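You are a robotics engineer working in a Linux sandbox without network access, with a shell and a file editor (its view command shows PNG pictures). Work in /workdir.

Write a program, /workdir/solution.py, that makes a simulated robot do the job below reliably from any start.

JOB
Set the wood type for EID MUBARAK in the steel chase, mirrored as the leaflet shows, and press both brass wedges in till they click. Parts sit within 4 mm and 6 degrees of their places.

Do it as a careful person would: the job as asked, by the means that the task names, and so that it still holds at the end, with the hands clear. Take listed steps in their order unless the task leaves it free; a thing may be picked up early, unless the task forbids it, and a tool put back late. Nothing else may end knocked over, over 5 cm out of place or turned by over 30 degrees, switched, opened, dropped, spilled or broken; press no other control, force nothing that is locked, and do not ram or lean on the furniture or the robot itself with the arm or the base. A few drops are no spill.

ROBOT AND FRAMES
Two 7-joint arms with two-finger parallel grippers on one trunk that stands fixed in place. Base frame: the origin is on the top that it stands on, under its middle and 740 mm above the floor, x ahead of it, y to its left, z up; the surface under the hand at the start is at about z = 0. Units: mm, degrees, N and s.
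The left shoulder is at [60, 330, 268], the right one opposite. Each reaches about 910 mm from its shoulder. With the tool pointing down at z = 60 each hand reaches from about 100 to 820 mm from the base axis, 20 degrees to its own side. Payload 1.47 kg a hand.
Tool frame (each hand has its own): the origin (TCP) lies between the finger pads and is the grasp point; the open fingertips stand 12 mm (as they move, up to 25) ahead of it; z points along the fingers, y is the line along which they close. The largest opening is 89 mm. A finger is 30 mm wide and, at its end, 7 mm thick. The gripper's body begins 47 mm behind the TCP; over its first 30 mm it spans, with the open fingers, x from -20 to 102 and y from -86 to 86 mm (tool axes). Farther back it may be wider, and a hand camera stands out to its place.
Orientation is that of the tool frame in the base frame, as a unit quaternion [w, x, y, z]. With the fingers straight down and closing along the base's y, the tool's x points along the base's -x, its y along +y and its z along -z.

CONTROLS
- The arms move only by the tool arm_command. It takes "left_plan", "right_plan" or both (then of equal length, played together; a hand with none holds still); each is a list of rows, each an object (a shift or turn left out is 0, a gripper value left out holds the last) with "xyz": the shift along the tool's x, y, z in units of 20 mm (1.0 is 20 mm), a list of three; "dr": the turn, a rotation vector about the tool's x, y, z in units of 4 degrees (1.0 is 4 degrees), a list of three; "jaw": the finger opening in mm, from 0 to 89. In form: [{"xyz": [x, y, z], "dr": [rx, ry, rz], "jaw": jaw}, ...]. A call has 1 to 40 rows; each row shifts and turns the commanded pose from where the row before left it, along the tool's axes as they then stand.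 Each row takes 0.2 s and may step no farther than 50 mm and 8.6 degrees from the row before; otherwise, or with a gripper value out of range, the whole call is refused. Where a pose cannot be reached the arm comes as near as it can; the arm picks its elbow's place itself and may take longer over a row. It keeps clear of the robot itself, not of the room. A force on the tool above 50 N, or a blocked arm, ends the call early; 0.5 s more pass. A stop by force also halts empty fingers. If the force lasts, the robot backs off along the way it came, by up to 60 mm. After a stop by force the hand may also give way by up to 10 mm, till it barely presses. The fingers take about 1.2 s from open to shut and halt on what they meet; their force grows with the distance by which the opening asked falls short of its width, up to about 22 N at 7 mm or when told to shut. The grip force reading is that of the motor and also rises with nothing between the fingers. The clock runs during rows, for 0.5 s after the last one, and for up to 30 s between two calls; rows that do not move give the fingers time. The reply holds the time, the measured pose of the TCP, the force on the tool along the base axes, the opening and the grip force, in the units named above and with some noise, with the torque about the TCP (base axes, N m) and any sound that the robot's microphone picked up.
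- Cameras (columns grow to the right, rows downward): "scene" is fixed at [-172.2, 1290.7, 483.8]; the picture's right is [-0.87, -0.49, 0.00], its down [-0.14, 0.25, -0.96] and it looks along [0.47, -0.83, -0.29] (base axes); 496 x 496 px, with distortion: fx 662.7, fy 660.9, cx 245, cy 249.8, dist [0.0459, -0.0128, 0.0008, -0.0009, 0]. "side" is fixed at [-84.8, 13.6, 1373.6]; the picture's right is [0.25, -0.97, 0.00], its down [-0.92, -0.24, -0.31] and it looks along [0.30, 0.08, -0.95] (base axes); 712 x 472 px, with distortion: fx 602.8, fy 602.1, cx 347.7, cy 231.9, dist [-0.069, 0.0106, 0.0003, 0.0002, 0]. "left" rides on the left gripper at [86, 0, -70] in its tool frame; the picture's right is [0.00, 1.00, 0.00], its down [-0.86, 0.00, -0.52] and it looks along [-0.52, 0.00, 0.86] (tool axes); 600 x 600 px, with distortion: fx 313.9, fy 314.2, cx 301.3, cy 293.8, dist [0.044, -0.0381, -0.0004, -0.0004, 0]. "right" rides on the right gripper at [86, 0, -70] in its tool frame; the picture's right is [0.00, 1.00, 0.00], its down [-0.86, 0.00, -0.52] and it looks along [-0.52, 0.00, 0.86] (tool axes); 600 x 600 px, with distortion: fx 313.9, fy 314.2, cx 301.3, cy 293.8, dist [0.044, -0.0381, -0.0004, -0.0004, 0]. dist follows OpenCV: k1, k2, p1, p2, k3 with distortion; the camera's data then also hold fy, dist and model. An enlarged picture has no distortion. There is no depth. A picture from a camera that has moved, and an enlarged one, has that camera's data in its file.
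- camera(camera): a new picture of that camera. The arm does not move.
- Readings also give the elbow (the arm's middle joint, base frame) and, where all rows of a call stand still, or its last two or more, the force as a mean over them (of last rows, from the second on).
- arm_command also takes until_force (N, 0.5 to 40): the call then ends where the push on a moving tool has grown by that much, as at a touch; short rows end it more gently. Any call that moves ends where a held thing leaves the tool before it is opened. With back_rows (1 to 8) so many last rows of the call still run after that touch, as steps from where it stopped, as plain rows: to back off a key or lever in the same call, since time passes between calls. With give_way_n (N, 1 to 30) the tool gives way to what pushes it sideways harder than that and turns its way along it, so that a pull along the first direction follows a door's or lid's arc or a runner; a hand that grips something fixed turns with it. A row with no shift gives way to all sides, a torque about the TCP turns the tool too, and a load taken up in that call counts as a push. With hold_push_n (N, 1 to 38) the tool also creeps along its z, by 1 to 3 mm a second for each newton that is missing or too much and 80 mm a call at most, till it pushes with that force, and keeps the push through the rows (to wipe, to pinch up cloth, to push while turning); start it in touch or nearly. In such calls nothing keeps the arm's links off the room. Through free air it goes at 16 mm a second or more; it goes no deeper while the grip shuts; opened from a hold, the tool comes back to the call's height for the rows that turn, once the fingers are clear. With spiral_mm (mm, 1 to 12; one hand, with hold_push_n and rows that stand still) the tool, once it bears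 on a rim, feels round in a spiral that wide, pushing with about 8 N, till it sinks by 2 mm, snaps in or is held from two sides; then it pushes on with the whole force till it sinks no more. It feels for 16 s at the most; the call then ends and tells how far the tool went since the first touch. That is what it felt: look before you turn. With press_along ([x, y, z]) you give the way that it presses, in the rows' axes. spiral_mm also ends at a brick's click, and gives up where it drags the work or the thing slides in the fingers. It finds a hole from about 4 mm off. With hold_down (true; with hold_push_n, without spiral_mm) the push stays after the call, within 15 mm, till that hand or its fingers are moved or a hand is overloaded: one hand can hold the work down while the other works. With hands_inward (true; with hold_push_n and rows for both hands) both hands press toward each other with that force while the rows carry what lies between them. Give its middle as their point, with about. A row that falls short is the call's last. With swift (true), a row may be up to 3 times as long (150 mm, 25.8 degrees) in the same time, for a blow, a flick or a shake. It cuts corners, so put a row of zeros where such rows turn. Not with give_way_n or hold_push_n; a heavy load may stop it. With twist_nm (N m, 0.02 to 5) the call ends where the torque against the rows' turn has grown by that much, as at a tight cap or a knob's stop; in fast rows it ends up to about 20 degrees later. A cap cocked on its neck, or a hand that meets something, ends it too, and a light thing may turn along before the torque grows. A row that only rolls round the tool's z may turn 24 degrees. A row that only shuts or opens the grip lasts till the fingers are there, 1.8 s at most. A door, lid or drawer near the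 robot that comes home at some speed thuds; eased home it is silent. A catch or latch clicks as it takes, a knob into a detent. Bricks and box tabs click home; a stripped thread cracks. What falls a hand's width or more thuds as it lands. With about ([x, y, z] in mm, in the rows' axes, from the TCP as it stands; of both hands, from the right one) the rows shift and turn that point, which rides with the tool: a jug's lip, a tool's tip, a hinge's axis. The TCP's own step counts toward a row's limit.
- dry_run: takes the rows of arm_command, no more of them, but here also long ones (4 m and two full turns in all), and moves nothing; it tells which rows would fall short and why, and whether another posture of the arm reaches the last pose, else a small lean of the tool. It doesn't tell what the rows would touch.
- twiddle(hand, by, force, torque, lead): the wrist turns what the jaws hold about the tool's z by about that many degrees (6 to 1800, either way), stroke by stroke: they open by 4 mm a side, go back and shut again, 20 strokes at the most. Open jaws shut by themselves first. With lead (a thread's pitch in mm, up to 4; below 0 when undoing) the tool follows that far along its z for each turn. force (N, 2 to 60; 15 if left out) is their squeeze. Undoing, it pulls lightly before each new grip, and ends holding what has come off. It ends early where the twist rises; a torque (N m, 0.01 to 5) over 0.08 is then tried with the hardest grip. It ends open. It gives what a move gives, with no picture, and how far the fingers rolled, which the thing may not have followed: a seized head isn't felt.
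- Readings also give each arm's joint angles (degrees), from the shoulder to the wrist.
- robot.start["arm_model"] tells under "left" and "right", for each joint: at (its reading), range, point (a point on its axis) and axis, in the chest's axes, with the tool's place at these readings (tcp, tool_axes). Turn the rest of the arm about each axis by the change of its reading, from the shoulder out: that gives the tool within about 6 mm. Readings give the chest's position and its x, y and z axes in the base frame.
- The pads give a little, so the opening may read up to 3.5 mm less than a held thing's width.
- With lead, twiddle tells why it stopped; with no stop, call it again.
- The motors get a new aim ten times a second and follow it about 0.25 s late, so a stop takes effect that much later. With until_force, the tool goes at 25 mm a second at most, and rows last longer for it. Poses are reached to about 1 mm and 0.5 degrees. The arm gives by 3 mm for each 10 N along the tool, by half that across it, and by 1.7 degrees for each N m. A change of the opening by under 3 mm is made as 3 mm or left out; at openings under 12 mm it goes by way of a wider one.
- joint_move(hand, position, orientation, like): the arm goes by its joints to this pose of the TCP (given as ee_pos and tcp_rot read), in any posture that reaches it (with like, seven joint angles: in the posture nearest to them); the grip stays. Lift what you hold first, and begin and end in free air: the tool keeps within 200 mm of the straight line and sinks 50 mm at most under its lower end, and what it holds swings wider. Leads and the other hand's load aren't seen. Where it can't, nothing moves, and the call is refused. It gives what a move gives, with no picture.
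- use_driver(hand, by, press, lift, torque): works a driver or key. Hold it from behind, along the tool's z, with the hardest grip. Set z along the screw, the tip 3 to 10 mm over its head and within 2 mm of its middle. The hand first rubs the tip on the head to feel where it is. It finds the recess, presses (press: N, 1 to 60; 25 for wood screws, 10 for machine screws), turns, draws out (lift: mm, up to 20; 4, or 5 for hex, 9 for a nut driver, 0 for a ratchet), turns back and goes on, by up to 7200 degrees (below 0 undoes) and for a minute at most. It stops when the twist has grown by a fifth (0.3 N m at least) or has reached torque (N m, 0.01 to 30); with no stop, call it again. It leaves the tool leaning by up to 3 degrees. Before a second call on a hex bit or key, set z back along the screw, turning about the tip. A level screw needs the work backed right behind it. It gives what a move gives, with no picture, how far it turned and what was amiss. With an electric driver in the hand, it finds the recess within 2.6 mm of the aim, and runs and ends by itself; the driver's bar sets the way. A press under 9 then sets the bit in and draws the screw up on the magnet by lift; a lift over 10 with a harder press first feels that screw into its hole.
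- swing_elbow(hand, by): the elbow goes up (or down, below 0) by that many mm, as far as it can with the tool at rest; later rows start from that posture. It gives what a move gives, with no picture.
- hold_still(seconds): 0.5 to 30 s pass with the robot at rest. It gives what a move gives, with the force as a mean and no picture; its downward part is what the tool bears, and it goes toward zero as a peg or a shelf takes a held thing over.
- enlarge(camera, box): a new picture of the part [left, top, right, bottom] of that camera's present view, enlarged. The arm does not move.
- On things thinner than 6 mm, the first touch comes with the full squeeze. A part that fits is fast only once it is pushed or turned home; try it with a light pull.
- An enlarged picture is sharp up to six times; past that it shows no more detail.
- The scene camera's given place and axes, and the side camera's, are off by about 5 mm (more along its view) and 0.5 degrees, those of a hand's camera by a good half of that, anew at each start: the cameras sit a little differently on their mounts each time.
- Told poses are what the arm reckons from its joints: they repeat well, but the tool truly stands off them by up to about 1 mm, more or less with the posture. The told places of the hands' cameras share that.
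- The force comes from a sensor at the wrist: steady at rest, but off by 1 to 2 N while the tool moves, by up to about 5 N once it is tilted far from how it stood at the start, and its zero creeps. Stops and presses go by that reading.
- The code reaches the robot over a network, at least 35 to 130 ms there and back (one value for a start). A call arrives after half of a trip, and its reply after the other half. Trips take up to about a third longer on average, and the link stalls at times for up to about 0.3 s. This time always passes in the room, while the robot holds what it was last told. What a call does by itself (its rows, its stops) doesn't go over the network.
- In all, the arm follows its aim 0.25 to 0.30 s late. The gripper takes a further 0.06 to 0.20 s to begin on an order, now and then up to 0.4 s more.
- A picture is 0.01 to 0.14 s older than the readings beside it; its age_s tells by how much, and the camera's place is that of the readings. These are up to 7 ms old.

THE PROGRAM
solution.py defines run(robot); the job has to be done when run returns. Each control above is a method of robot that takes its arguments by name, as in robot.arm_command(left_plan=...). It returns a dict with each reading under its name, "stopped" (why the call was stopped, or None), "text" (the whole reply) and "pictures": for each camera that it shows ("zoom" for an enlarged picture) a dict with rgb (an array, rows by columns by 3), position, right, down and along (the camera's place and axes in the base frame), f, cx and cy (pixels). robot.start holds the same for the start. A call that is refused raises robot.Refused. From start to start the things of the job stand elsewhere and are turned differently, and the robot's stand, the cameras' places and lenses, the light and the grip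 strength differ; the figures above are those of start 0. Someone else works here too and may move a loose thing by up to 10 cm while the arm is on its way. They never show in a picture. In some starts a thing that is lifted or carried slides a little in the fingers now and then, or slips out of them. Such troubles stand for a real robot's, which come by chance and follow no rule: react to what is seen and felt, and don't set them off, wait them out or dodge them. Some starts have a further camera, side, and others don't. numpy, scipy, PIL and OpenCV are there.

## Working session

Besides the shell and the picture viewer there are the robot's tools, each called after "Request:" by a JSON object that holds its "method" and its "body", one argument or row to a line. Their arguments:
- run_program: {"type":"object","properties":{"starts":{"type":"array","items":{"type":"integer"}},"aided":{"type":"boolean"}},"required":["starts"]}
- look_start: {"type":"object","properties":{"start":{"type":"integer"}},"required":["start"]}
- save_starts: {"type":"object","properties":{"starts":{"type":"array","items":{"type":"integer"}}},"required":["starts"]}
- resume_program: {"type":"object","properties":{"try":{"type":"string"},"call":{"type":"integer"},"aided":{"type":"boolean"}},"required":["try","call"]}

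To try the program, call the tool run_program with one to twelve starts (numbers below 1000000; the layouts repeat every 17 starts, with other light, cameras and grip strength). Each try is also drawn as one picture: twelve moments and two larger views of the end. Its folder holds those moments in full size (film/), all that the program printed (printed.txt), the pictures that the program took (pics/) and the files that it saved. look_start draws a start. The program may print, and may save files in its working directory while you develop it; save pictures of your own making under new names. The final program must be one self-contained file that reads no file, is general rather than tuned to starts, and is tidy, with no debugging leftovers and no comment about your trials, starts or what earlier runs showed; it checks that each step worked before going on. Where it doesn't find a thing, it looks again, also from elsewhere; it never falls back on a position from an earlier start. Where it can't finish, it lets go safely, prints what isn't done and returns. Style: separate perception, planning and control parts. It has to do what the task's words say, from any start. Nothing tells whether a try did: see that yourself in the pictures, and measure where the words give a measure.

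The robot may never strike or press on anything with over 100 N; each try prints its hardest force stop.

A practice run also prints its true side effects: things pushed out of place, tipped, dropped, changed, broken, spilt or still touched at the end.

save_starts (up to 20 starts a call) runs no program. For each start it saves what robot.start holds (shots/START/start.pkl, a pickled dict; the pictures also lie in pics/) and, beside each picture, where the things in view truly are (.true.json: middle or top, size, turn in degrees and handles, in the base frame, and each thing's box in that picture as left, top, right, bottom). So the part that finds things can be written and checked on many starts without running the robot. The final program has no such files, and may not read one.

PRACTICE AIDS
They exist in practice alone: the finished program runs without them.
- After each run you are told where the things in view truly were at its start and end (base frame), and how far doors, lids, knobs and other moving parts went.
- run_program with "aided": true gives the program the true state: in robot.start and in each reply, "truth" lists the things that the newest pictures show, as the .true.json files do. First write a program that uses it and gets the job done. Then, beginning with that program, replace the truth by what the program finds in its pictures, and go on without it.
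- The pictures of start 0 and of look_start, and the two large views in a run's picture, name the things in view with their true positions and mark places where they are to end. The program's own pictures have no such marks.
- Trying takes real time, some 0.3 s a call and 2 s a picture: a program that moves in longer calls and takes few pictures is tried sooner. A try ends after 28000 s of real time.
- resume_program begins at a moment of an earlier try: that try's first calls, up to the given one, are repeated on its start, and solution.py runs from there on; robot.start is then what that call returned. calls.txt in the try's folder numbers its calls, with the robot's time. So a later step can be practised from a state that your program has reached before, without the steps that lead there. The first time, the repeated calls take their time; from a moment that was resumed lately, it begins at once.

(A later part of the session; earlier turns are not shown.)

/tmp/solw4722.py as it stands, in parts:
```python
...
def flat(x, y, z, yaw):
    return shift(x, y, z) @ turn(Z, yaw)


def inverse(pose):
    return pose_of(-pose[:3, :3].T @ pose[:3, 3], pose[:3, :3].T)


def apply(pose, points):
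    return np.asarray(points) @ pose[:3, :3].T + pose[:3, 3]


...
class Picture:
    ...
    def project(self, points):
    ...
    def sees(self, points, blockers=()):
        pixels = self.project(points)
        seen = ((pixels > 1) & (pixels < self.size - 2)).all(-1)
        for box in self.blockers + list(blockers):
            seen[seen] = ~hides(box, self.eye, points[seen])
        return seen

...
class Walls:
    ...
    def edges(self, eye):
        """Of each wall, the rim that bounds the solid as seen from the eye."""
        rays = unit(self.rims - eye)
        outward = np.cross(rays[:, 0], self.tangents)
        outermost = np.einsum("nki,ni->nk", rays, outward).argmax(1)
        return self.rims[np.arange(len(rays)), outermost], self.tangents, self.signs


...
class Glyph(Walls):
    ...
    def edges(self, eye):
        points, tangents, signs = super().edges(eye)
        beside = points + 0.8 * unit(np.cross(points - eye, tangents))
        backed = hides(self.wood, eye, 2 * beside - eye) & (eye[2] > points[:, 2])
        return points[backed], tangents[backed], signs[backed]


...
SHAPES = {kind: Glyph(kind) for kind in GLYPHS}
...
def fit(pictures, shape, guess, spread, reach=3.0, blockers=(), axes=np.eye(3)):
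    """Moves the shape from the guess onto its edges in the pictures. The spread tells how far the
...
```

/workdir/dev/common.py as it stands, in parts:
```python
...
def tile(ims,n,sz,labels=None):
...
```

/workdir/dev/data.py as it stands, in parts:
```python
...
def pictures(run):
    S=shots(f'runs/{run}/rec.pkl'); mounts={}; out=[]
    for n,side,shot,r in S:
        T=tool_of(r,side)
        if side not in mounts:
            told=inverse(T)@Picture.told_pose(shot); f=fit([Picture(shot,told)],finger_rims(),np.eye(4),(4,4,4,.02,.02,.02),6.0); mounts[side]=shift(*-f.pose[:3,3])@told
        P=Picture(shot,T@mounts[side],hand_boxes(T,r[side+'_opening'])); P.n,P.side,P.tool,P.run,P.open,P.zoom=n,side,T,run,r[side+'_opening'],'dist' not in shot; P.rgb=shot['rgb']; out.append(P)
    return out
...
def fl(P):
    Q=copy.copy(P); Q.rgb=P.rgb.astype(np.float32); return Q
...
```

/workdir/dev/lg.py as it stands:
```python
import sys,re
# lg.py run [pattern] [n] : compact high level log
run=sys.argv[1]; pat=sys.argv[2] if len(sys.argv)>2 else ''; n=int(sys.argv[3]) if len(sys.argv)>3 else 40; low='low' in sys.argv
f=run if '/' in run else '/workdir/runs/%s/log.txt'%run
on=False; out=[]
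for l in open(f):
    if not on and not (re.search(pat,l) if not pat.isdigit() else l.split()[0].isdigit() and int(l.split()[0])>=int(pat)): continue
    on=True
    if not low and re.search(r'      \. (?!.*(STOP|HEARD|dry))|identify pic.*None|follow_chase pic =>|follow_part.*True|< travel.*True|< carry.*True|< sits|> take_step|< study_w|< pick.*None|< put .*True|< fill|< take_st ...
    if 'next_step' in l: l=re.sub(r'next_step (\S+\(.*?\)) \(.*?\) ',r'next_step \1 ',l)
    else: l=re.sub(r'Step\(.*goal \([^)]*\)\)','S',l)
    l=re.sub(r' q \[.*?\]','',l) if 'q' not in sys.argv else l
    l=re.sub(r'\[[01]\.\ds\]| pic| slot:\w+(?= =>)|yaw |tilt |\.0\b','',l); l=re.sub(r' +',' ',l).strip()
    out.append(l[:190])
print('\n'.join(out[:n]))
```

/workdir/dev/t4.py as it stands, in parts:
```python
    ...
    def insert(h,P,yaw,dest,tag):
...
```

```bash
cd /workdir; grep -nE "follow_chase.*True" runs/015_start6/log.txt | awk '{print $1,$2,$3,$(NF-6),$(NF-5),$(NF-4),$(NF-2),$NF}' | sed -n 30,75p | cut -c1-90; python3 dev/lg.py 015_start6 300 45 | cut -c1-200
```

```text
803: 320 447.6 (245.2 64.5 -1.0 0.2 0.5)
812: 326 452.9 (244.9 65.0 -1.0 0.2 0.5)
855: 347 483.4 (223.8 64.9 -0.5 0.2 0.3)
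861: 351 486.0 (224.0 65.0 -0.7 0.4 0.2)
870: 357 494.3 (224.3 65.0 -0.3 0.5 0.2)
908: 369 510.8 (223.8 64.7 -0.9 0.3 0.2)
917: 375 519.0 (224.1 65.0 -0.5 0.1 0.4)
964: 389 536.1 (224.0 64.4 -1.3 0.2 0.4)
985: 392 539.3 (224.3 64.4 -1.3 0.2 0.3)
1006: 395 546.6 (223.7 64.9 -1.1 0.1 0.3)
1036: 398 555.6 (223.8 65.0 -0.8 0.1 0.4)
1063: 407 566.6 (224.1 65.4 -0.8 0.4 0.3)
1072: 413 575.3 (224.5 65.1 -0.3 0.5 0.3)
1139: 442 618.5 (224.9 65.2 -0.5 0.5 0.3)
1148: 448 626.9 (223.9 65.2 -0.5 0.3 0.3)
1167: 451 630.1 (224.9 65.1 -0.4 0.5 0.2)
1192: 454 633.2 (224.4 65.5 -1.1 0.3 0.3)
1276: 480 668.6 (224.2 65.2 -0.4 0.6 0.1)
1284: 485 675.7 (223.7 65.2 -0.2 0.3 0.3)
1306: 493 690.4 (224.4 65.1 -1.2 0.4 0.1)
1333: 496 693.5 (224.2 65.4 -0.9 0.3 0.4)
1362: 499 697.4 (224.8 65.0 -0.6 0.5 0.3)
315 444.4 . arm right n=13 [237.4, 38.6, 70.8] o=34 F [-0.7, -0.4, 0] STOP stopped in row 8 (right hand): the force on the tool changed by as much as was asked; the commanded pose now l
316 445.2 < lower A(247.4 38.1 59.4 -0.2 0.7) S (237 38 46.5 -179.9 161) => False
321 450 . arm right n=13 [238.3, 37.5, 70.8] o=34 F [-0.7, -0.2, 0.2] STOP stopped in row 8 (right hand): the force on the tool changed by as much as was asked; the commanded pose now l
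322 450.8 < lower A(247.4 37 59.8 0.2 0.8) S (238.7 37.8 46.6 -179.8 162.1) => False
327 455.3 . arm right n=13 [237.7, 38.9, 70.7] o=34 F [-0.5, -0.6, 0.3] STOP stopped in row 8 (right hand): the force on the tool changed by as much as was asked; the commanded pose now l
328 456.1 < lower A(246.6 38.1 59.7 0.2 1.3) S (237.1 39.1 46.4 -179.8 162.6) => False
328 456.1 > put_aside A(246.6 38.1 59.7 0.2 1.3) S
331 461.6 . arm right n=10 [423, 191.3, 42.3] o=34 F [-0.6, -0.3, 0.8] STOP stopped in row 10 (right hand): the force on the tool changed by as much as was asked; the commanded pose now
331 461.6 < put_aside A(431.9 191.1 11.6 -0.1 0.2) S => None
335 465 < take_step A(431.9 191 11.8 -0.2 0.2) S => unreachable [3.5s]
335 465 < misfit A(394.1 -99 19.6 168.8 0) => [[142.5, -136.6, 3.8] 168.59]
335 465 < next_step A(394.1 -99 19.6 168.8 0) [[right [1 345 0] True] [right [1 345 0] True]] => Step(9.5 right (1, 0, 1) final=True g=[-1. 0. 28.4] open 47 goal (251.2 37.1 15.6 0.2 0.5))
353 490.7 < lower A(230.5 37 16.9 0.4 0.2) S (225.5 37 43.5 0.3 179.8) => True
357 494.3 < misfit crescent(279.2 93.5 17 0.2 0.6) => [[-0.1, -0, 0.7] 0.77]
357 494.3 < misfit D(215.2 93.5 17.1 0.4 0.2) => [[0.4, 0.5, 0.9] 0.21]
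357 494.3 < misfit U(284.3 37.1 17 0.1 0.7) => [[-0.2, -0.4, 0.5] 0.80]
357 494.3 < misfit E(252.9 93.3 17.3 0.3 0.2) => [[0.4, -0, 1] 0.39]
357 494.3 < misfit B(258.6 37.3 18.1 0.2 0.1) => [[0.5, 0, 1.7] 0.38]
357 494.3 < misfit I(235.4 93.1 17.1 0.5 0.3) => [[0.7, -0, 0.9] 0.28]
357 494.3 < misfit A(231.3 37.5 17.4 0.3 0.2) => [[0.8, 0.3, 1.1] 0.23]
357 494.3 > fill slot:R
357 494.3 < misfit R(217.2 185 11.6 -102.6 0) => [[15.8, 148, -4.3] 103.10]
357 494.3 < next_step R(217.2 185 11.6 -102.6 0) [] => Step(6.3 right (1, 0, 0) final=True g=[-3. 0. 26.4] open 47 goal (202.6 36.9 16.3 0.5 0.2))
371 515.5 < lower R(202.4 36.7 16.7 0.3 0.2) S (194.7 36.6 42.3 179.7 179.8) => True
375 519 < misfit D(214.8 92.9 16.8 0.2 0.3) => [[-0.2, -0, 0.7] 0.37]
375 519 < misfit U(284.5 36.6 16.2 0.1 0.2) => [[0.2, -0.5, 0.6] 0.47]
375 519 < misfit A(230.4 37.1 17.1 0.2 0.2) => [[0.1, 0.1, 1.1] 0.19]
375 519 < misfit M(315.5 36.7 16.4 0.5 0.1) => [[-0.3, -0.5, 1] 0.43]
375 519 < misfit B(257.3 36.9 17.3 0.1 0.2) => [[-0.6, -0.1, 1.6] 0.57]
375 519 < misfit I(234.9 92.6 16.8 0.4 0.3) => [[0.1, -0.4, 0.9] 0.39]
375 519 < misfit star(185.3 93.2 16.7 0.4 0.6) => [[0.1, 0.3, 0.5] 0.33]
375 519 < misfit R(202.3 36.6 17.1 0.4 0.4) => [[-0.1, -0.4, 1] 0.42]
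375 519 > fill slot:A
375 519 < misfit A(431.9 191 11.8 -0.2 0.2) => [[257.7, 153.5, -2.9] 0.56]
375 519 < next_step A(431.9 191 11.8 -0.2 0.2) [] => Step(7.1 right (1, 0, 0) final=True g=[-1. 0. 30.9] open 47 goal (174.6 36.9 16.3 0.1 0.4))
385 532.5 . arm right n=9 [214.2, 62.2, 91.7] o=24.1 F [-0.4, -0.5, 0.8] STOP stopped in row 8 (right hand): the held thing left the tool; the commanded pose is now the measured one
385 532.5 < carry right A(215.2 62.2 60.8 -0.2 0) (170.3 36.8 91.2 -179.9 179.6) (170.3 36.8 47.2 -179.9 179.6) => False
385 532.5 > put_aside A(215.2 62.2 60.8 -0.2 0) S
385 532.5 < put_aside A(215.2 62.2 60.8 -0.2 0) S => None
385 532.5 < forget A(215.2 62.2 60.8 -0.2 0) => None
389 536.1 < follow_part E(252.8 92.4 16.2 -0 0.7) => False
389 536.1 < misfit D(215 93 16.2 0.4 0.1) => [[0.2, 0.7, 0.8] 0.40]
389 536.1 < misfit A(230.8 36.8 16.3 0.1 0.2) => [[0.6, 0.4, 1.3] 0.56]
389 536.1 < misfit B(257.8 36.6 16.6 -0.1 0.3) => [[-0, 0.2, 1.7] 0.74]
389 536.1 < misfit R(202.6 36.2 16.3 0.3 0.5) => [[0.3, -0.1, 1.2] 0.78]
```

```bash
cd /workdir; cat src/10_perception.py
```

```text
# ======================================================================================
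# Perception
# ======================================================================================

def brightness(rgb):
    return np.log(rgb.sum(-1) + 30)


def yellowness(rgb):
    return (rgb[..., 1] - rgb[..., 2]) / (rgb[..., 1] + rgb[..., 2] + 12)


def brassiness(rgb):
    """High on brass, also where it shines white."""
    return yellowness(rgb) + 0.006 * np.maximum(rgb[..., :2].min(-1) - 215, 0)


def warmth(rgb):
    """High on wood, nil on steel and felt."""
    return (rgb[..., 0] - rgb[..., 2]) / (rgb[..., 0] + rgb[..., 2] + 12)


def redness(rgb):
    return (rgb[..., 0] - rgb[..., 1]) / (rgb[..., 0] + rgb[..., 1] + 12)


def woodiness(rgb):
    return np.log(np.maximum(rgb[..., 0] + rgb[..., 1] - 1.3 * rgb[..., 2], 0) + 25)


class Picture:
    """A picture with its camera. The blockers are boxes that hide what lies behind them."""

    def __init__(self, data, pose=None, blockers=()):
        self.rgb = data["rgb"].astype(np.float32)
        self.pose = self.told_pose(data) if pose is None else pose
        self.focal = np.array([data["f"], data.get("fy", data["f"])])
        self.centre = np.array([data["cx"], data["cy"]])
        self.dist = data.get("dist", np.zeros(5))
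        self.size = np.array(self.rgb.shape[1::-1])
        self.blockers = list(blockers)

    @staticmethod
    def told_pose(data):
        axes = np.column_stack([data["right"], data["down"], data["along"]])
        return pose_of(data["position"], Rotation.from_matrix(axes).as_matrix())

    @property
    def eye(self):
        return self.pose[:3, 3]

    def project(self, points):
        local = (points - self.eye) @ self.pose[:3, :3]
        depth = np.maximum(local[..., 2], 1e-3)
        x, y = local[..., 0] / depth, local[..., 1] / depth
        k1, k2, p1, p2, _ = self.dist
        r2 = np.minimum(x * x + y * y, 2.0)
        k = 1 + r2 * (k1 + k2 * r2)
        bent = np.stack([x * k + 2 * p1 * x * y + p2 * r2, y * k + 2 * p2 * x * y + p1 * r2], -1)
        return np.clip(bent * self.focal + self.centre, -1e4, 1e4)

    def sees(self, points, blockers=()):
        pixels = self.project(points)
        seen = ((pixels > 1) & (pixels < self.size - 2)).all(-1)
        for box in self.blockers + list(blockers):
            seen[seen] = ~hides(box, self.eye, points[seen])
        return seen

    def colours(self, points, blur=0.0):
        """The colours seen at a two-dimensional array of points."""
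        pixels = self.project(points).astype(np.float32)
        rgb = cv2.GaussianBlur(self.rgb, (0, 0), blur) if blur > 0.4 else self.rgb
        return cv2.remap(rgb, pixels, None, cv2.INTER_LINEAR, borderMode=cv2.BORDER_REPLICATE)

    def pixel_size(self, point):
        return max(abs((point - self.eye) @ self.pose[:3, 2]), 30) / self.focal[0]


def hides(box, eye, points):
    """Whether the box lies between the eye and each of the points."""
    start = (eye - box.pose[:3, 3]) @ box.pose[:3, :3]
    way = (points - eye) @ box.pose[:3, :3] + 1e-9
    a, b = (-box.half - start) / way, (box.half - start) / way
    return np.maximum(np.minimum(a, b).max(-1), 0) < np.minimum(np.maximum(a, b).min(-1), 1)


# ---- Fitting the edges of a shape to pictures ----

def along_outline(outline, spacing, solid_inside=True):
    """Points and tangents round a polygon, running so that the solid is on their left."""
    a = np.array(outline, float)
    b = np.roll(a, -1, 0)
    if ((a[:, 0] * b[:, 1] - a[:, 1] * b[:, 0]).sum() > 0) != solid_inside:
        a, b = b, a
    return along_edges(np.pad(a, ((0, 0), (0, 1))), np.pad(b, ((0, 0), (0, 1))), spacing)


def along_edges(starts, ends, spacing):
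    counts = np.maximum(np.round(np.linalg.norm(ends - starts, axis=1) / spacing), 1).astype(int)
    points = [a + np.outer((np.arange(n) + 0.75) / (n + 0.5), b - a) for a, b, n in zip(starts, ends, counts)]
    return np.vstack(points), np.repeat(unit(ends - starts), counts, 0)


class Walls:
    """Upright walls between two colours. Each has an outline, whether the solid lies inside that, the
    profile (outward, z) of its side, and 1 if the colour's measure rises away from the solid, else -1."""

    def __init__(self, measure, step, spacing, walls):
        self.measure, self.step = measure, step
        rims, tangents, signs = [], [], []
        for outline, solid_inside, profile, sign in walls:
            points, tangent = along_outline(outline, spacing, solid_inside)
            profile = list(profile) + [profile[0]] * (3 - len(profile))
            rims.append(np.stack([points + out * np.cross(tangent, Z) + z * Z for out, z in profile], 1))
            tangents.append(tangent)
            signs.append(np.full(len(points), sign))
        self.rims, self.tangents, self.signs = map(np.concatenate, (rims, tangents, signs))

    def edges(self, eye):
        """Of each wall, the rim that bounds the solid as seen from the eye."""
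        rays = unit(self.rims - eye)
        outward = np.cross(rays[:, 0], self.tangents)
        outermost = np.einsum("nki,ni->nk", rays, outward).argmax(1)
        return self.rims[np.arange(len(rays)), outermost], self.tangents, self.signs


def wood_of(kind):
    return Box(shift(z=-RELIEF / 2), HALF[kind] - RELIEF / 2 * Z)


class Glyph(Walls):
    """A block's raised glyph, as far as it is seen against the block's own wood."""

    def __init__(self, kind):
        top = HALF[kind][2]
        super().__init__(woodiness, 0.3, 1.5, [(outline, k == 0, [(0, top), (0, top - RELIEF)], 1)
                                               for k, outline in enumerate(GLYPHS[kind])])
        self.wood = wood_of(kind)

    def edges(self, eye):
        points, tangents, signs = super().edges(eye)
        beside = points + 0.8 * unit(np.cross(points - eye, tangents))
        backed = hides(self.wood, eye, 2 * beside - eye) & (eye[2] > points[:, 2])
        return points[backed], tangents[backed], signs[backed]


class Facets:
    """The outline of a convex body and, without a measure, also the sharp creases between its faces.
    With a measure, that of the body's colour is higher than that of its surroundings."""

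    def __init__(self, measure, step, spacing, vertices):
        self.measure, self.step, self.spacing = measure, step, spacing
        self.planes = np.unique(ConvexHull(vertices).equations.round(4), axis=0)
        on = np.abs(vertices @ self.planes[:, :3].T + self.planes[:, 3]) < 0.01
        pairs = [[a, b] for a, b in itertools.combinations(range(len(vertices)), 2) if np.sum(on[a] & on[b]) == 2]
        self.ends = vertices[pairs]
        self.faces = np.array([np.flatnonzero(on[a] & on[b]) for a, b in pairs])
        self.sharp = dot(*np.swapaxes(self.planes[self.faces, :3], 0, 1)) < 0.8

    def edges(self, eye):
        facing = ((self.planes[:, :3] @ eye + self.planes[:, 3]) / np.linalg.norm(eye))[self.faces]
        creases = (facing > 0.06).all(1) & self.sharp & (self.measure is None)
        starts, ends = np.swapaxes(self.ends[((facing > 0).sum(1) == 1) | creases], 0, 1)
        across = np.cross(unit(starts - eye), unit(ends - starts))
        points, tangents = along_edges(starts, ends, self.spacing / np.linalg.norm(across, axis=1).clip(0.05))
        return points, tangents, -np.sign(dot(np.cross(points - eye, tangents), points))


class Block(Facets):
    """The edges of a block's wood and the rim of its glyph. Any change of colour counts, so it also
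    serves where the ink shines."""

    def __init__(self, kind):
        super().__init__(None, 0.06, 1.5, corners(wood_of(kind)))
        rims = [along_outline(outline, 1.5) for outline in GLYPHS[kind]]
        self.rim, self.tangents = map(np.concatenate, zip(*rims))
        self.rim += HALF[kind] * Z

    def edges(self, eye):
        points, tangents, _ = super().edges(eye)
        if unit(eye - self.rim[0])[2] > 0.25:
            points, tangents = np.vstack([points, self.rim]), np.vstack([tangents, self.tangents])
        return points, tangents, np.ones(len(points))


class Strokes:
    """Straight edges, with the solid on their left. Without a measure, any change of colour counts."""

    def __init__(self, measure, step, spacing, starts, ends):
        self.measure, self.step = measure, step
        self.points, self.tangents = along_edges(np.array(starts, float), np.array(ends, float), spacing)

    def edges(self, eye):
        return self.points, self.tangents, np.ones(len(self.points))


def face_rim(kind):
    """The edges of the wooden face that a block's glyph stands on."""
    rim = np.array([(x, y, HALF[kind][2] - RELIEF) for x, y in rectangle(*HALF[kind][:2])])
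    return Strokes(None, 0.05, 1.5, rim, np.roll(rim, -1, 0))


def finger_rims():
    """What a hand's camera sees of the edges of its wide open fingers, in the tool frame."""
    starts = np.array([(-14.3, 44.4, 6.1), (11.7, 44.4, 10.6), (15.2, 50.5, 10.1), (15.7, 51.4, -2.9)])
    ends = np.array([(-14.3, 44.4, -23.9), (-10.3, 44.4, 10.6), (15.2, 47, 10.1), (15.7, 51.4, 7.1)])
    return Strokes(brightness, 0.3, 1.0, np.vstack([starts, ends * (1, -1, 1)]), np.vstack([ends, starts * (1, -1, 1)]))


SHAPES = {kind: Glyph(kind) for kind in GLYPHS}
SHAPES["wedge"] = Facets(None, 0.05, 1.0, WEDGE_CORNERS)
SECOND_SHAPES = {kind: Block(kind) for kind in GLYPHS}
SECOND_SHAPES["wedge"] = Facets(brassiness, 0.2, 1.0, WEDGE_CORNERS)
SHAPES["board"] = Walls(warmth, 0.1, 8, [(rectangle(*BOARD_HALF[:2]), True, [(0, 8)], 1)])
SHAPES["chase"] = Walls(warmth, 0.1, 3.5, [
    (rectangle(*CHASE_HALF[:2]), True, [(0, CHASE_TOP), (0, 0)], 1),
    (rectangle(*CHASE_BED), True, [(0, CHASE_TOP)], -1),
    *[(rectangle(line.half_length, SLOT_HALF_WIDTH, line.y), False,
       [(-CHAMFER, CHASE_TOP), (0, CHASE_TOP - CHAMFER), (0, CHASE_FLOOR)], -1) for line in LINES]])

Fit = namedtuple("Fit", "pose hits seen error weakest firmness")
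Edges = namedtuple("Edges", "points normals offsets weights glare")
# How far a guess may be off along and about x, y and z.
LEVEL = (30, 30, 0.4, 0.1, 0.1, 30)
NEAR_LEVEL = (30, 30, 1.0, 0.3, 0.3, 30)
LEANING = (30, 30, 1.0, 15, 15, 30)
FREE = (30, 30, 8, 15, 15, 30)
GLARE_SPREAD = 0.3


def edges_in_view(picture, shape, pose, blockers):
    points, tangents, signs = shape.edges(apply(inverse(pose), picture.eye))
    points, tangents = apply(pose, points), tangents @ pose[:3, :3].T
    seen = picture.sees(points, blockers)
    return points[seen], tangents[seen], unit(np.cross(points - picture.eye, tangents))[seen], signs[seen]


def contrast_of(shape, signs, before, after):
    """How well colours on the two sides of edge points suit the shape; 1 or more is well."""
    if shape.measure:
        return signs[:, None] * (shape.measure(after) - shape.measure(before)) / shape.step
    return np.linalg.norm(np.log((after + 10) / (before + 10)), axis=-1) / 2 / shape.step


def slide(picture, shape, pose, reach, blockers):
    """The pose, shifted level to where the picture shows most of the shape's edges."""
    points, _, normals, signs = edges_in_view(picture, shape, pose, blockers)
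    if not len(points):
        return pose
    offsets = grid(*[np.linspace(-reach, reach, 21)] * 2, [0]).reshape(-1, 3)
    before, after = (picture.colours((points + side * normals)[:, None] + offsets) for side in (-0.7, 0.7))
    scores = np.tanh(contrast_of(shape, signs, before, after).clip(0) / 2).mean(0)
    return shift(*offsets[np.argmax(scores - 0.004 * np.linalg.norm(offsets, axis=1))]) @ pose


def find_edges(picture, shape, pose, reach, blockers):
    """For the shape's edge points in view: how far across them the picture shows such an edge, how
    clearly, and how far a pixel's glare from its brighter side would shift it."""
    points, tangents, normals, signs = edges_in_view(picture, shape, pose, blockers)
    if not len(points):
        return Edges(points, normals, *np.zeros((3, 0)))
    pixel = picture.pixel_size(pose[:3, 3])
    step = max(reach / 8, 0.55 * pixel)
    count = int(np.ceil(reach / step)) + 4
    across = points[:, None] + normals[:, None] * (np.arange(-count, count + 1) * step)[:, None]
    rgb = sum(picture.colours(across + tangents[:, None] * side) for side in (-0.4, 0, 0.4)) / 3
    before, after = (rgb[:, :-6] + rgb[:, 1:-5]) / 2, (rgb[:, 5:-1] + rgb[:, 6:]) / 2
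    contrast = contrast_of(shape, signs, before, after)
    slope = np.linalg.norm(rgb[:, 4:-2] - rgb[:, 2:-4] + (rgb[:, 5:-1] - rgb[:, 1:-5]) / 2, axis=-1)
    response = slope * np.clip(contrast, 0, 1)
    places = np.arange(3 - count, count - 2) * step
    best = (response * np.exp(-0.5 * (places / max(reach, 2 * step)) ** 2))[:, 1:-1].argmax(1) + 1
    rows = np.arange(len(best))
    a, b, c = (response[rows, best + k] for k in (-1, 0, 1))
    offsets = places[best] + step * np.clip((a - c) / np.minimum(2 * (a - 2 * b + c), -1e-6), -1, 1)
    glare = pixel * np.tanh(2 * (brightness(before) - brightness(after))[rows, best])
    return Edges(points, normals, offsets, np.clip(2 * contrast[rows, best] - 0.5, 0, 1), glare)


def fit(pictures, shape, guess, spread, reach=3.0, blockers=(), axes=np.eye(3)):
    """Moves the shape from the guess onto its edges in the pictures. The spread tells how far the
    guess may be off along and about the axes."""
    pose, stiffness = guess, np.r_[spread, GLARE_SPREAD] ** -2.0
    finest = max(0.6, 1.5 * min(picture.pixel_size(guess[:3, 3]) for picture in pictures))
    for span in [reach] * 2 + list(np.geomspace(max(reach, finest), finest, 5)[1:]) + [finest]:
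        found = [find_edges(picture, shape, pose, span, blockers) for picture in pictures]
        points, normals, offsets, weights, glare = map(np.concatenate, zip(*found))
        if weights.sum() < 8:
            return Fit(guess, 0.0, len(weights), finest, 0.0, 0.0)
        rows = np.column_stack([normals @ axes, np.radians(np.cross(points - pose[:3, 3], normals) @ axes), glare])
        so_far = np.r_[(pose[:3, 3] - guess[:3, 3]) @ axes, turn_vector(pose @ inverse(guess)) @ axes, 0]
        change = np.zeros(7)
        for _ in range(3):
            trust = weights / (1 + ((offsets - rows @ change) / (0.35 * span)) ** 2) ** 2 / (0.6 * span) ** 2
            change = np.linalg.solve((rows.T * trust) @ rows + np.diag(stiffness),
                                     (rows.T * trust) @ offsets - so_far * stiffness)
        pose = pose_of(pose[:3, 3] + axes @ change[:3], turn(axes @ change[3:6], 1)[:3, :3] @ pose[:3, :3])
    left = np.abs(offsets - rows @ change)
    hits = weights * np.exp(-(left / (0.75 * finest)) ** 4)
    grip = (normals[:, :2].T * hits) @ normals[:, :2]
    borne_out = np.linalg.solve(normals[:, :2].T @ normals[:, :2] + np.eye(2), grip + np.eye(2))
    return Fit(pose, float(hits.sum()), len(hits), float(np.mean(np.minimum(left + finest * (1 - weights), finest))),
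               float(np.linalg.eigvals(borne_out).real.min()), float(np.linalg.eigvalsh(grip)[0]))


def share(found):
    """The part of a fitted shape's edges in view that the pictures bear out."""
    return found.hits / max(found.seen, 25)


def merit(found):
    return found.hits - 1.5 * (found.seen - found.hits) - 2 * found.error * found.seen
```

```bash
cd /workdir; grep -nE "follow_chase" runs/015_start6/log.txt | awk '{$1="";print}' | awk '$1>=265 && $1<=352' | cut -c1-110; sed -n 1,135p src/11_finding.py
```

```text
 265 385.4 < follow_chase pic => False [0.0s]
 274 396.0 < follow_chase pic => True [0.0s] (224.1 65.3 -0.6 yaw 0.4 tilt 0.1)
 280 405.0 < follow_chase pic => True [0.0s] (223.3 65.2 -0.8 yaw 0.2 tilt 0.5)
 283 410.5 < follow_chase pic => True [0.0s] (223.3 64.8 -0.6 yaw 0.4 tilt 0.1)
 292 422.4 < follow_chase pic => False [0.4s]
 295 425.7 < follow_chase pic => True [0.0s] (223.6 64.4 -1.3 yaw 0.1 tilt 0.5)
 300 429.9 < follow_chase pic => False [0.4s]
 303 433.1 < follow_chase pic => True [0.0s] (225.0 64.1 -1.6 yaw 0.1 tilt 0.4)
 307 435.7 < follow_chase pic => False [0.5s]
 310 438.9 < follow_chase pic => True [0.6s] (243.8 64.2 -1.5 yaw 0.2 tilt 0.4)
 314 442.1 < follow_chase pic => True [0.0s] (244.4 64.9 -1.3 yaw 0.2 tilt 0.3)
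 320 447.6 < follow_chase pic => True [0.0s] (245.2 64.5 -1.0 yaw 0.2 tilt 0.5)
 326 452.9 < follow_chase pic => True [0.0s] (244.9 65.0 -1.0 yaw 0.2 tilt 0.5)
 335 465.0 < follow_chase pic => False [0.0s]
 338 469.7 < follow_chase pic => False [0.0s]
 347 483.4 < follow_chase pic => True [0.4s] (223.8 64.9 -0.5 yaw 0.2 tilt 0.3)
 351 486.0 < follow_chase pic => True [0.0s] (224.0 65.0 -0.7 yaw 0.4 tilt 0.2)


# ---- Finding the large things ----

TABLE_STEP = 8.0
TABLE = grid(np.arange(-80, 1200, TABLE_STEP), np.arange(-880, 960, TABLE_STEP), [0.0])[:, :, 0]


def agreement(picture, measure, points, values, yaws, mask=True):
    """For each yaw and place on the table: how well a pattern of values at points agrees with the picture."""
    rim = int(np.linalg.norm(points[:, :2], axis=1).max() / TABLE_STEP) + 2
    layers = {}
    for z in np.unique(points[:, 2]):
        level = TABLE + z * Z
        seen = (picture.sees(level) & mask).astype(np.float32)
        value = measure(picture.colours(level, TABLE_STEP * picture.focal[0] / 1500)) * seen
        layers[z] = np.pad([seen, value, value ** 2], ((0, 0), (rim, rim), (rim, rim)))
    rows, columns = TABLE.shape[:2]
    scores = []
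    for yaw in yaws:
        cells = np.round(apply(turn(Z, yaw), points)[:, :2] / TABLE_STEP).astype(int) + rim
        sums = {value: np.zeros((3, rows, columns), np.float32) for value in np.unique(values)}
        for (i, j), z, value in zip(cells, points[:, 2], values):
            sums[value] += layers[z][:, i:i + rows, j:j + columns]
        count, total, squares = sum(sums.values())
        count = np.maximum(count, 1)
        product = sum(value * part[1] for value, part in sums.items())
        pattern = sum(value * part[0] for value, part in sums.items())
        scatter = np.maximum(squares / count - (total / count) ** 2, 0) + 1e-3
        scores.append((product - pattern * total / count) / np.sqrt(scatter))
    return np.array(scores) / (len(values) * values.std())


def best_place(scores, yaws):
    k, i, j = np.unravel_index(scores.argmax(), scores.shape)
    return flat(*TABLE[i, j], yaws[k])


def leaflet_pattern(spacing):
    width, height = LEAFLET_SIZE
    across, up = grid(np.arange(6 - width / 2, width / 2, 1.3 * spacing), np.arange(14, height, spacing)).reshape(-1, 2).T
    values = np.zeros(len(up))
    for left, right, bottom, top, shade in LEAFLET_PRINT:
        values[(across > left) & (across < right) & (up > bottom) & (up < top)] = np.log(shade)
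    lean = np.radians(LEAFLET_LEAN)
    return np.column_stack([across, up * np.sin(lean), up * np.cos(lean)]), values


def refine_leaflet(pictures, pose):
    """The leaflet's pose near a guess, and how well its print then matches in each picture, up to 1."""
    points, values = leaflet_pattern(8)

    def matches(candidate):
        placed = apply(candidate, points)
        shades = [(brightness(picture.colours(placed[None]))[0], picture.sees(placed)) for picture in pictures]
        return np.array([np.corrcoef(shade[seen], values[seen])[0, 1] * np.sqrt(seen.mean())
                         if seen.mean() > 0.2 else 0 for shade, seen in shades]).clip(0)

    for size in (6, 6, 3, 3, 1.5):
        pose = max((pose @ flat(x, y, 0, yaw / 2.5) for x, y, yaw in grid(*[(0, -size, size)] * 3).reshape(-1, 3)),
                   key=lambda candidate: np.sum(matches(candidate) ** 2))
    return pose, matches(pose)


def find_leaflet(pictures):
    """The leaflet's pose, or None."""
    yaws = np.arange(-165, -14, 7.5)
    scores = sum(agreement(picture, brightness, *leaflet_pattern(23), yaws).clip(0) ** 2 for picture in pictures)
    for _ in range(3):
        guess = best_place(scores, yaws)
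        pose, matches = refine_leaflet(pictures, guess)
        if matches.max() > 0.5 and np.sum(matches ** 2) > 0.42:
            return pose
        scores[:, np.linalg.norm(TABLE - guess[:3, 3], axis=-1) < 40] = 0
    return None


FIRM = 5.0


def is_chase(found):
    return found.hits > 70 and share(found) > 0.55 and found.weakest > 0.35


def find_chase(picture, mask, blockers=()):
    """The chase's pose, or None."""
    points = grid((-126, -112, -90, -45, 0, 45, 90, 112, 126), (-63, -28, 0, 28, 63), [12]).reshape(-1, 3)
    in_slot = np.any([(points[:, 1] == line.y) & (np.abs(points[:, 0]) < line.half_length) for line in LINES], 0)
    in_bed = (np.abs(points[:, :2]) < CHASE_BED).all(1) & ~in_slot
    around = along_outline(rectangle(*CHASE_HALF[:2] + 14), 36)[0] + 12 * Z
    yaws = np.arange(0, 360, 6)
    scores = (agreement(picture, redness, points, in_bed * 1.0, yaws, mask).clip(0)
              * agreement(picture, woodiness, np.vstack([points, around]),
                          np.r_[np.zeros(len(points)), np.ones(len(around))], yaws, mask).clip(0))
    fits = []
    for _ in range(4):
        guess = best_place(scores, yaws)
        scores[:, np.linalg.norm(TABLE - guess[:3, 3], axis=-1) < 14] = 0
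        fits += [fit([picture], SHAPES["chase"], guess @ turn(Z, yaw), NEAR_LEVEL, 12.0, blockers) for yaw in (0, 180)]
    best = max(fits, key=lambda found: found.hits * found.weakest)
    turned_round = fit([picture], SHAPES["chase"], best.pose @ turn(Z, 180), NEAR_LEVEL, 3.0, blockers)
    is_sure = is_chase(best) and best.firmness > FIRM and best.hits > max(280, turned_round.hits + 15)
    return best.pose if is_sure else None


def find_boards(pictures, mask):
    inside = grid(np.linspace(-120, 120, 6), (-58, 0, 58), [8]).reshape(-1, 3)
    around = along_outline(rectangle(*BOARD_HALF[:2] + 12), 45)[0] + 8 * Z
    yaws = np.arange(0, 180, 6)
    scores = sum(agreement(p, warmth, np.vstack([inside, around]), np.r_[np.zeros(len(inside)), np.ones(len(around))],
                           yaws, mask).clip(0) ** 2 for p in pictures)
    boards = []
    while scores.max() > 0.5 and len(boards) < 2:
        found = fit(pictures, SHAPES["board"], best_place(scores, yaws), NEAR_LEVEL, 12.0)
        scores[:, box_distance(Box(found.pose, BOARD_HALF), TABLE) < 50] = 0
        if share(found) > 0.2:
            boards.append(found.pose)
    return boards


# ---- Finding the type and the wedges ----

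PATCH_STEP, PATCH_CELLS = 2.0, 21
TYPE_YAWS = np.arange(0, 360, 12)


def type_templates():
    """For each kind and yaw: a block's face as weights that add up to nil, and the cells that it covers."""
    faces, covers, fine = [], [], 8
    for (kind, outlines), yaw in itertools.product(GLYPHS.items(), TYPE_YAWS):
        drawn = []
        for polygons in (outlines, [rectangle(max(HALF[kind][0], 8.0), 17.5)]):
            canvas = np.zeros((PATCH_CELLS * fine,) * 2, np.float32)
            turned = [np.array(polygon) @ turn(Z, yaw)[:2, :2].T for polygon in polygons]
            cv2.fillPoly(canvas, [np.int32((p[:, ::-1] / PATCH_STEP + PATCH_CELLS / 2) * fine) for p in turned], 1.0)
```

```bash
cd /workdir; cat dev/data.py dev/look.py; cat > /tmp/c1.py <<'EOF'
import sys; sys.path.insert(0,'/workdir/dev')
from data import *
from PIL import Image
P=pictures('015_start6')
print(type(P), len(P))
EOF
python3 /tmp/c1.py; sed -n 1,174p src/00_head.py | grep -vE '^\s+[\[\("]|^\s+".*": ' | cut -c1-170 | sed -n 1,140p
```

```text
import sys; sys.path.insert(0,'/workdir/dev')
from common import *; from rec import *
def tool_of(r,side): return pose_of(r[side+'_ee_pos'],Rotation.from_quat(np.roll(r[side+'_tcp_rot'],-1)).as_matrix())
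def pictures(run):
    S=shots(f'runs/{run}/rec.pkl'); mounts={}; out=[]
    for n,side,shot,r in S:
        T=tool_of(r,side)
        if side not in mounts:
            told=inverse(T)@Picture.told_pose(shot); f=fit([Picture(shot,told)],finger_rims(),np.eye(4),(4,4,4,.02,.02,.02),6.0); mounts[side]=shift(*-f.pose[:3,3])@told
        P=Picture(shot,T@mounts[side],hand_boxes(T,r[side+'_opening'])); P.n,P.side,P.tool,P.run,P.open,P.zoom=n,side,T,run,r[side+'_opening'],'dist' not in shot; P.rgb=shot['rgb']; out.append(P)
    return out
def crop(P,pose,items,r=35,sz=200):
    c=P.project(pose[:3,3]); h=r/P.pixel_size(pose[:3,3]); k=sz/(2*h)
    A=np.array([[k,0,sz/2-k*c[0]],[0,k,sz/2-k*c[1]]]); im=cv2.warpAffine(np.clip(P.rgb*1.3,0,255).astype(np.uint8),A,(sz,sz),flags=cv2.INTER_CUBIC)
    for shape,ps,col in items:
        p,_,_=shape.edges(apply(inverse(ps),P.eye)); p=apply(ps,p); p=p[P.sees(p)]
        for u in P.project(p)@A[:,:2].T+A[:,2]: cv2.circle(im,(int(u[0]*16),int(u[1]*16)),10,col,-1,cv2.LINE_AA,4)
    return im
def fl(P):
    Q=copy.copy(P); Q.rgb=P.rgb.astype(np.float32); return Q
RUNS=[('011_start0',0,['crescent']),('011_start5',5,['crescent','E','I'])]
# look.py run:call:x,y,z[:r] ... crops of the last picture up to that call
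import sys; sys.path.insert(0,'/workdir/dev')
from data import *
ims=[];labs=[];C={}
for a in sys.argv[1:]:
    run,n,*rest=a.split(':'); C[run]=C.get(run) or pictures(run); P=[p for p in C[run] if p.n<=int(n)][-1]
    ims.append(crop(P,shift(*map(float,rest[0].split(','))),[],float(rest[1]) if len(rest)>1 else 45,300) if rest else P.rgb); labs.append('%s %d'%(run[-7:],P.n))
wr('/tmp/a.png',tile(ims,min(len(ims),5),300,labs))
<class 'list'> 108
"""Sets the mirrored wood type for EID MUBARAK in the chase and locks both lines with the wedges.

The file has five parts: the shapes of the things, perception, planning, control and the job.
Units are mm, degrees, N and s. A pose is a 4 x 4 matrix, in the base frame unless said otherwise.
"""
import copy
import heapq
import itertools
from collections import namedtuple

import cv2
import numpy as np
from scipy.spatial import ConvexHull, Delaunay
from scipy.spatial.transform import Rotation

# ======================================================================================
# Geometry, and the shapes of the things
# ======================================================================================

X, Y, Z = np.eye(3)
Box = namedtuple("Box", "pose half")


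def unit(v):
    return v / np.maximum(np.linalg.norm(v, axis=-1, keepdims=True), 1e-9)


def dot(a, b):
    return np.sum(a * b, -1)


def swing(axis, a, b):
    return np.degrees(np.arctan2(dot(axis, np.cross(a, b)), dot(a, b) - dot(a, axis) * dot(b, axis)))


def pose_of(place=(0, 0, 0), axes=np.eye(3)):
    pose = np.eye(4)
    pose[:3, :3], pose[:3, 3] = axes, place
    return pose


def shift(x=0.0, y=0.0, z=0.0):
    return pose_of((x, y, z))


def turn(axis, angle):
    return pose_of(axes=Rotation.from_rotvec(np.multiply(axis, angle), degrees=True).as_matrix())


def flat(x, y, z, yaw):
    return shift(x, y, z) @ turn(Z, yaw)


def inverse(pose):
    return pose_of(-pose[:3, :3].T @ pose[:3, 3], pose[:3, :3].T)


def apply(pose, points):
    return np.asarray(points) @ pose[:3, :3].T + pose[:3, 3]


def turn_vector(axes):
    return Rotation.from_matrix(axes[..., :3, :3]).as_rotvec(degrees=True)


def distance(a, b):
    return float(np.linalg.norm(a[:3, 3] - b[:3, 3]))


def angle_between(a, b):
    return float(np.linalg.norm(turn_vector(a[:3, :3].T @ b[:3, :3])))


def yaw_of(pose):
    return float(np.degrees(np.arctan2(pose[1, 0], pose[0, 0])))


def grid(*axes):
    return np.stack(np.meshgrid(*axes, indexing="ij"), -1).astype(float)


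def corners(box):
    return apply(box.pose, grid(*[(-1, 1)] * 3).reshape(-1, 3) * box.half)


def box_distance(box, points):
    over = np.abs((points - box.pose[:3, 3]) @ box.pose[:3, :3]) - box.half
    return np.linalg.norm(np.maximum(over, 0), axis=-1) + np.minimum(over.max(-1), 0)


def rectangle(half_x, half_y, y=0.0):
    return [(half_x, y - half_y), (half_x, y + half_y), (-half_x, y + half_y), (-half_x, y - half_y)]


def arc(x, radius, start, end):
    return [(x + radius * np.cos(a), radius * np.sin(a)) for a in np.radians(np.linspace(start, end, 21))]


def mirror_x(half):
    return half + [(-x, y) for x, y in half[::-1] if x]


def mirror_y(half):
    return half + [(x, -y) for x, y in half[::-1] if y]


# The raised faces of the type as they are to be seen from above: an outline, then its holes.
GLYPHS = {
          mirror_y([(6.3, 9.8), (-0.3, 9.8), (-2.3, 9.3), (-4.4, 7.2), (-5.7, 4), (-6.3, 0)])],
}
RELIEF = 2.0
WIDTHS = {"crescent": 31.0, "E": 22.0, "I": 13.0, "D": 26.0, "star": 33.0, "M": 34.7, "U": 27.5, "B": 24.5,
HALF = {kind: np.array([width / 2, 17.0, 10.5 if kind == "wedge" else 11.5]) for kind, width in WIDTHS.items()}
WEDGE_CORNERS = np.array([(side * x, y, z) for side in (-1, 1) for y in (-16.65, 16.65)
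                          for x, z in ((7.3, 10.15), (7.3, -3.4), (4.85, -10.15))])

# The chase's frame lies on the table under its middle; x runs along the lines, toward their beginning.
CHASE_HALF = np.array([130.0, 68.0, 7.5])
CHASE_BED = (118.6, 56.3)
CHASE_FLOOR, CHASE_TOP = 5.0, 15.0
SLOT_HALF_WIDTH, CHAMFER = 17.6, 1.0
Line = namedtuple("Line", "y half_length kinds")
LINES = (Line(28.0, 71.1, ("crescent", "E", "I", "D", "star", "wedge")),
         Line(-28.0, 109.2, ("M", "U", "B", "A", "R", "A", "K", "wedge")))

Slot = namedtuple("Slot", "kind line pose")


def slots_of(line):
    widths = np.array([WIDTHS[kind] for kind in line.kinds])
    gap = (2 * line.half_length - widths.sum()) / (len(widths) + 1)
    middles = line.half_length - np.cumsum(widths + gap) + widths / 2
    return [Slot(kind, line, shift(x, line.y, CHASE_FLOOR + HALF[kind][2])) for kind, x in zip(line.kinds, middles)]


SLOTS = [slot for line in LINES for slot in slots_of(line)]
CHASE_WALLS = [Box(shift(x, y, CHASE_TOP / 2), np.array([half_x, half_y, CHASE_TOP / 2]) - CHAMFER / 2)
               for line in LINES for side in (-1, 1)
               for x, y, half_x, half_y in ((0, line.y + side * (SLOT_HALF_WIDTH + 10), CHASE_HALF[0], 10),
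```

```bash
cd /workdir; cat > /tmp/c1.py <<'EOF'
import sys; sys.path.insert(0,'/workdir/dev')
from data import *
P={p.n:p for p in pictures('015_start6')}
ims=[];labs=[]
for n,pose in ((307,flat(224,65,0,0.2)),(310,flat(224,65,0,.2)),(310,flat(243.8,64.2,-1.5,.2)),(314,flat(244.4,64.9,-1.3,.2))):
    p=fl(P[n]); f=fit([p],SHAPES['chase'],pose,(2,30,1,.3,.3,30),5.0)
    print(n,f.pose[:3,3].round(1),'hits %.0f seen %d weakest %.2f firm %.1f'%(f.hits,f.seen,f.weakest,f.firmness))
    im=P[n].rgb.copy(); pts=apply(f.pose,SHAPES['chase'].edges(apply(inverse(f.pose),p.eye))[0]); pts=pts[p.sees(pts)]
    for u in p.project(pts): cv2.circle(im,(int(u[0]),int(u[1])),1,(0,255,0),-1)
    ims.append(im); labs.append(str(n))
wr('/tmp/a.png',tile(ims,2,500,labs))
EOF
python3 /tmp/c1.py
```

```text
307 [224.1  64.4  -1.1] hits 259 seen 501 weakest 0.23 firm 4.7
310 [224.6  64.1  -1.4] hits 329 seen 555 weakest 0.16 firm 7.7
310 [243.9  64.2  -1.6] hits 341 seen 595 weakest 0.25 firm 13.8
314 [244.5  64.9  -1.3] hits 234 seen 499 weakest 0.39 firm 8.6
```

View /tmp/a.png

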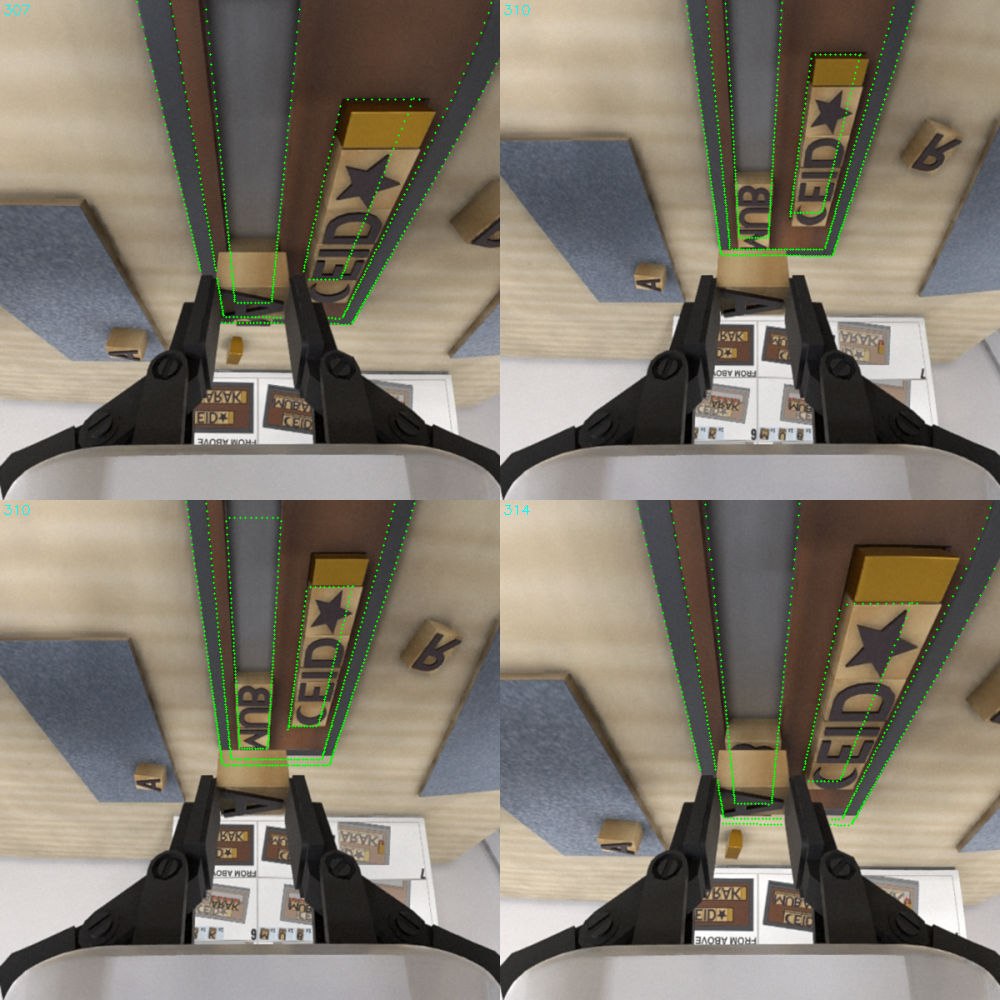

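```bash
cd /workdir; python3 dev/lg.py 015_start14 167 400 | awk '$1<=305' | grep -v misfit | cut -c1-210
```

```text
167 225.2 < check list5 => True
167 225.2 > fill slot:wedge
167 225.2 < next_step wedge(444.3 92.2 7.4 -108 90) [] => Step(4.2 left (1, 90, 1) final=False g=[27.4 0. 0. ] open 47 goal (464 112 7.5 165.3 90)) [13.5s]
180 259 < lower wedge(464 112 6.5 23.4 90) S (464.7 110.8 34.2 -59.8 178.2) => True
184 262.4 < next_step wedge(463.5 111.9 6.2 -24.8 89.7) [] => Step(1.3 left (1, 90, 1) final=False g=[27.4 0. 0. ] open 47 goal (464 112 7.5 20.1 90)) [6.3s]
197 284.5 < lower wedge(464 112 6.5 24 90) S (464.1 111.9 34.5 -59.7 178.4) => True
201 287.9 < next_step wedge(463.7 112 6.2 56.5 90.1) [] => Step(1.3 left (1, 90, 1) final=False g=[27.4 0. 0. ] open 47 goal (464 112 7.5 72.1 90)) [6.5s]
214 310.3 < lower wedge(464 112 6.5 37.6 90) S (464.4 111.3 33.7 -59.6 176.8) => True
218 313.8 < next_step wedge(463.7 112.1 6.3 30 90) [] => Step(1.3 left (1, 90, 1) final=False g=[27.4 0. 0. ] open 47 goal (464 112 7.5 -163.6 90)) [5.8s]
231 335.8 < lower wedge(464 112 6.5 40.7 90) S (464.5 111.2 34.6 -59.6 177.3) => True
235 339.2 < next_step wedge(463.4 112.3 6.1 75.7 90.2) [] => Step(1.4 left (1, 90, 1) final=False g=[27.4 0. 0. ] open 47 goal (464 112 7.5 -95.9 90)) [8.2s]
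248 363.2 < lower wedge(464 112 6.5 40.3 90) S (464.4 111.7 35.6 -59.6 178.1) => True
252 366.6 < next_step wedge(463.3 112.2 6.2 72 90.2) [] => Step(1.3 left (1, 90, 1) final=False g=[27.4 0. 0. ] open 47 goal (464 112 7.5 -131.4 90)) [6.3s]
265 388.7 < lower wedge(464 112 6.5 42.9 90) S (464.4 111.3 32.6 -59.7 177.2) => True
269 392.2 < next_step wedge(463.2 112.2 6.2 -40 89.9) [] => Step(1.3 left (1, 90, 1) final=False g=[27.4 0. 0. ] open 47 goal (464 112 7.5 -93.2 90)) [7.8s]
282 416.1 . arm left n=14 [464.2, 111.8, 34] o=33.5 F [0.8, 0.6, -0.4] STOP stopped in row 14 (left hand): the force on the tool changed by as much as was asked; the commanded pose now l
282 416.1 < lower wedge(464.1 112.1 7.4 -179.1 90.1) S (464.2 111.7 34.1 -59.8 178) => True
286 419.8 < next_step wedge(463.4 111.7 6.7 17.5 90) [] => Step(21.2 left (1, 60, 0) final=False g=[23.5 0. 18.2] open 47 goal (464 112 10.5 -99.8 0))
301 444 < lower wedge(464 112 9.5 -99.8 0) S (460 89 28.6 80.4 120.5) => True
305 447.7 < next_step wedge(464.6 111.2 10.1 -99.9 0.2) [] => Step(6.5 left (1, 15, 0) final=True g=[-4.5 0. 29.6] open 47 goal (356 244.3 16.1 -90.1 0.1))
```

```bash
cd /workdir; python3 dev/look.py 015_start14:175:444,91,8:30 015_start14:184:464,112,8:30 015_start14:187:464,112,8:30 015_start14:192:464,112,8:30 015_start14:201:464,112,8:30 015_start14:204:464,112,8:30 015_start14:209:464,112,8:30 015_start14:221:464,112,8:30 015_start14:272:464,112,8:30 015_start14:289:464,112,8:30
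```

```text
(no output)
```

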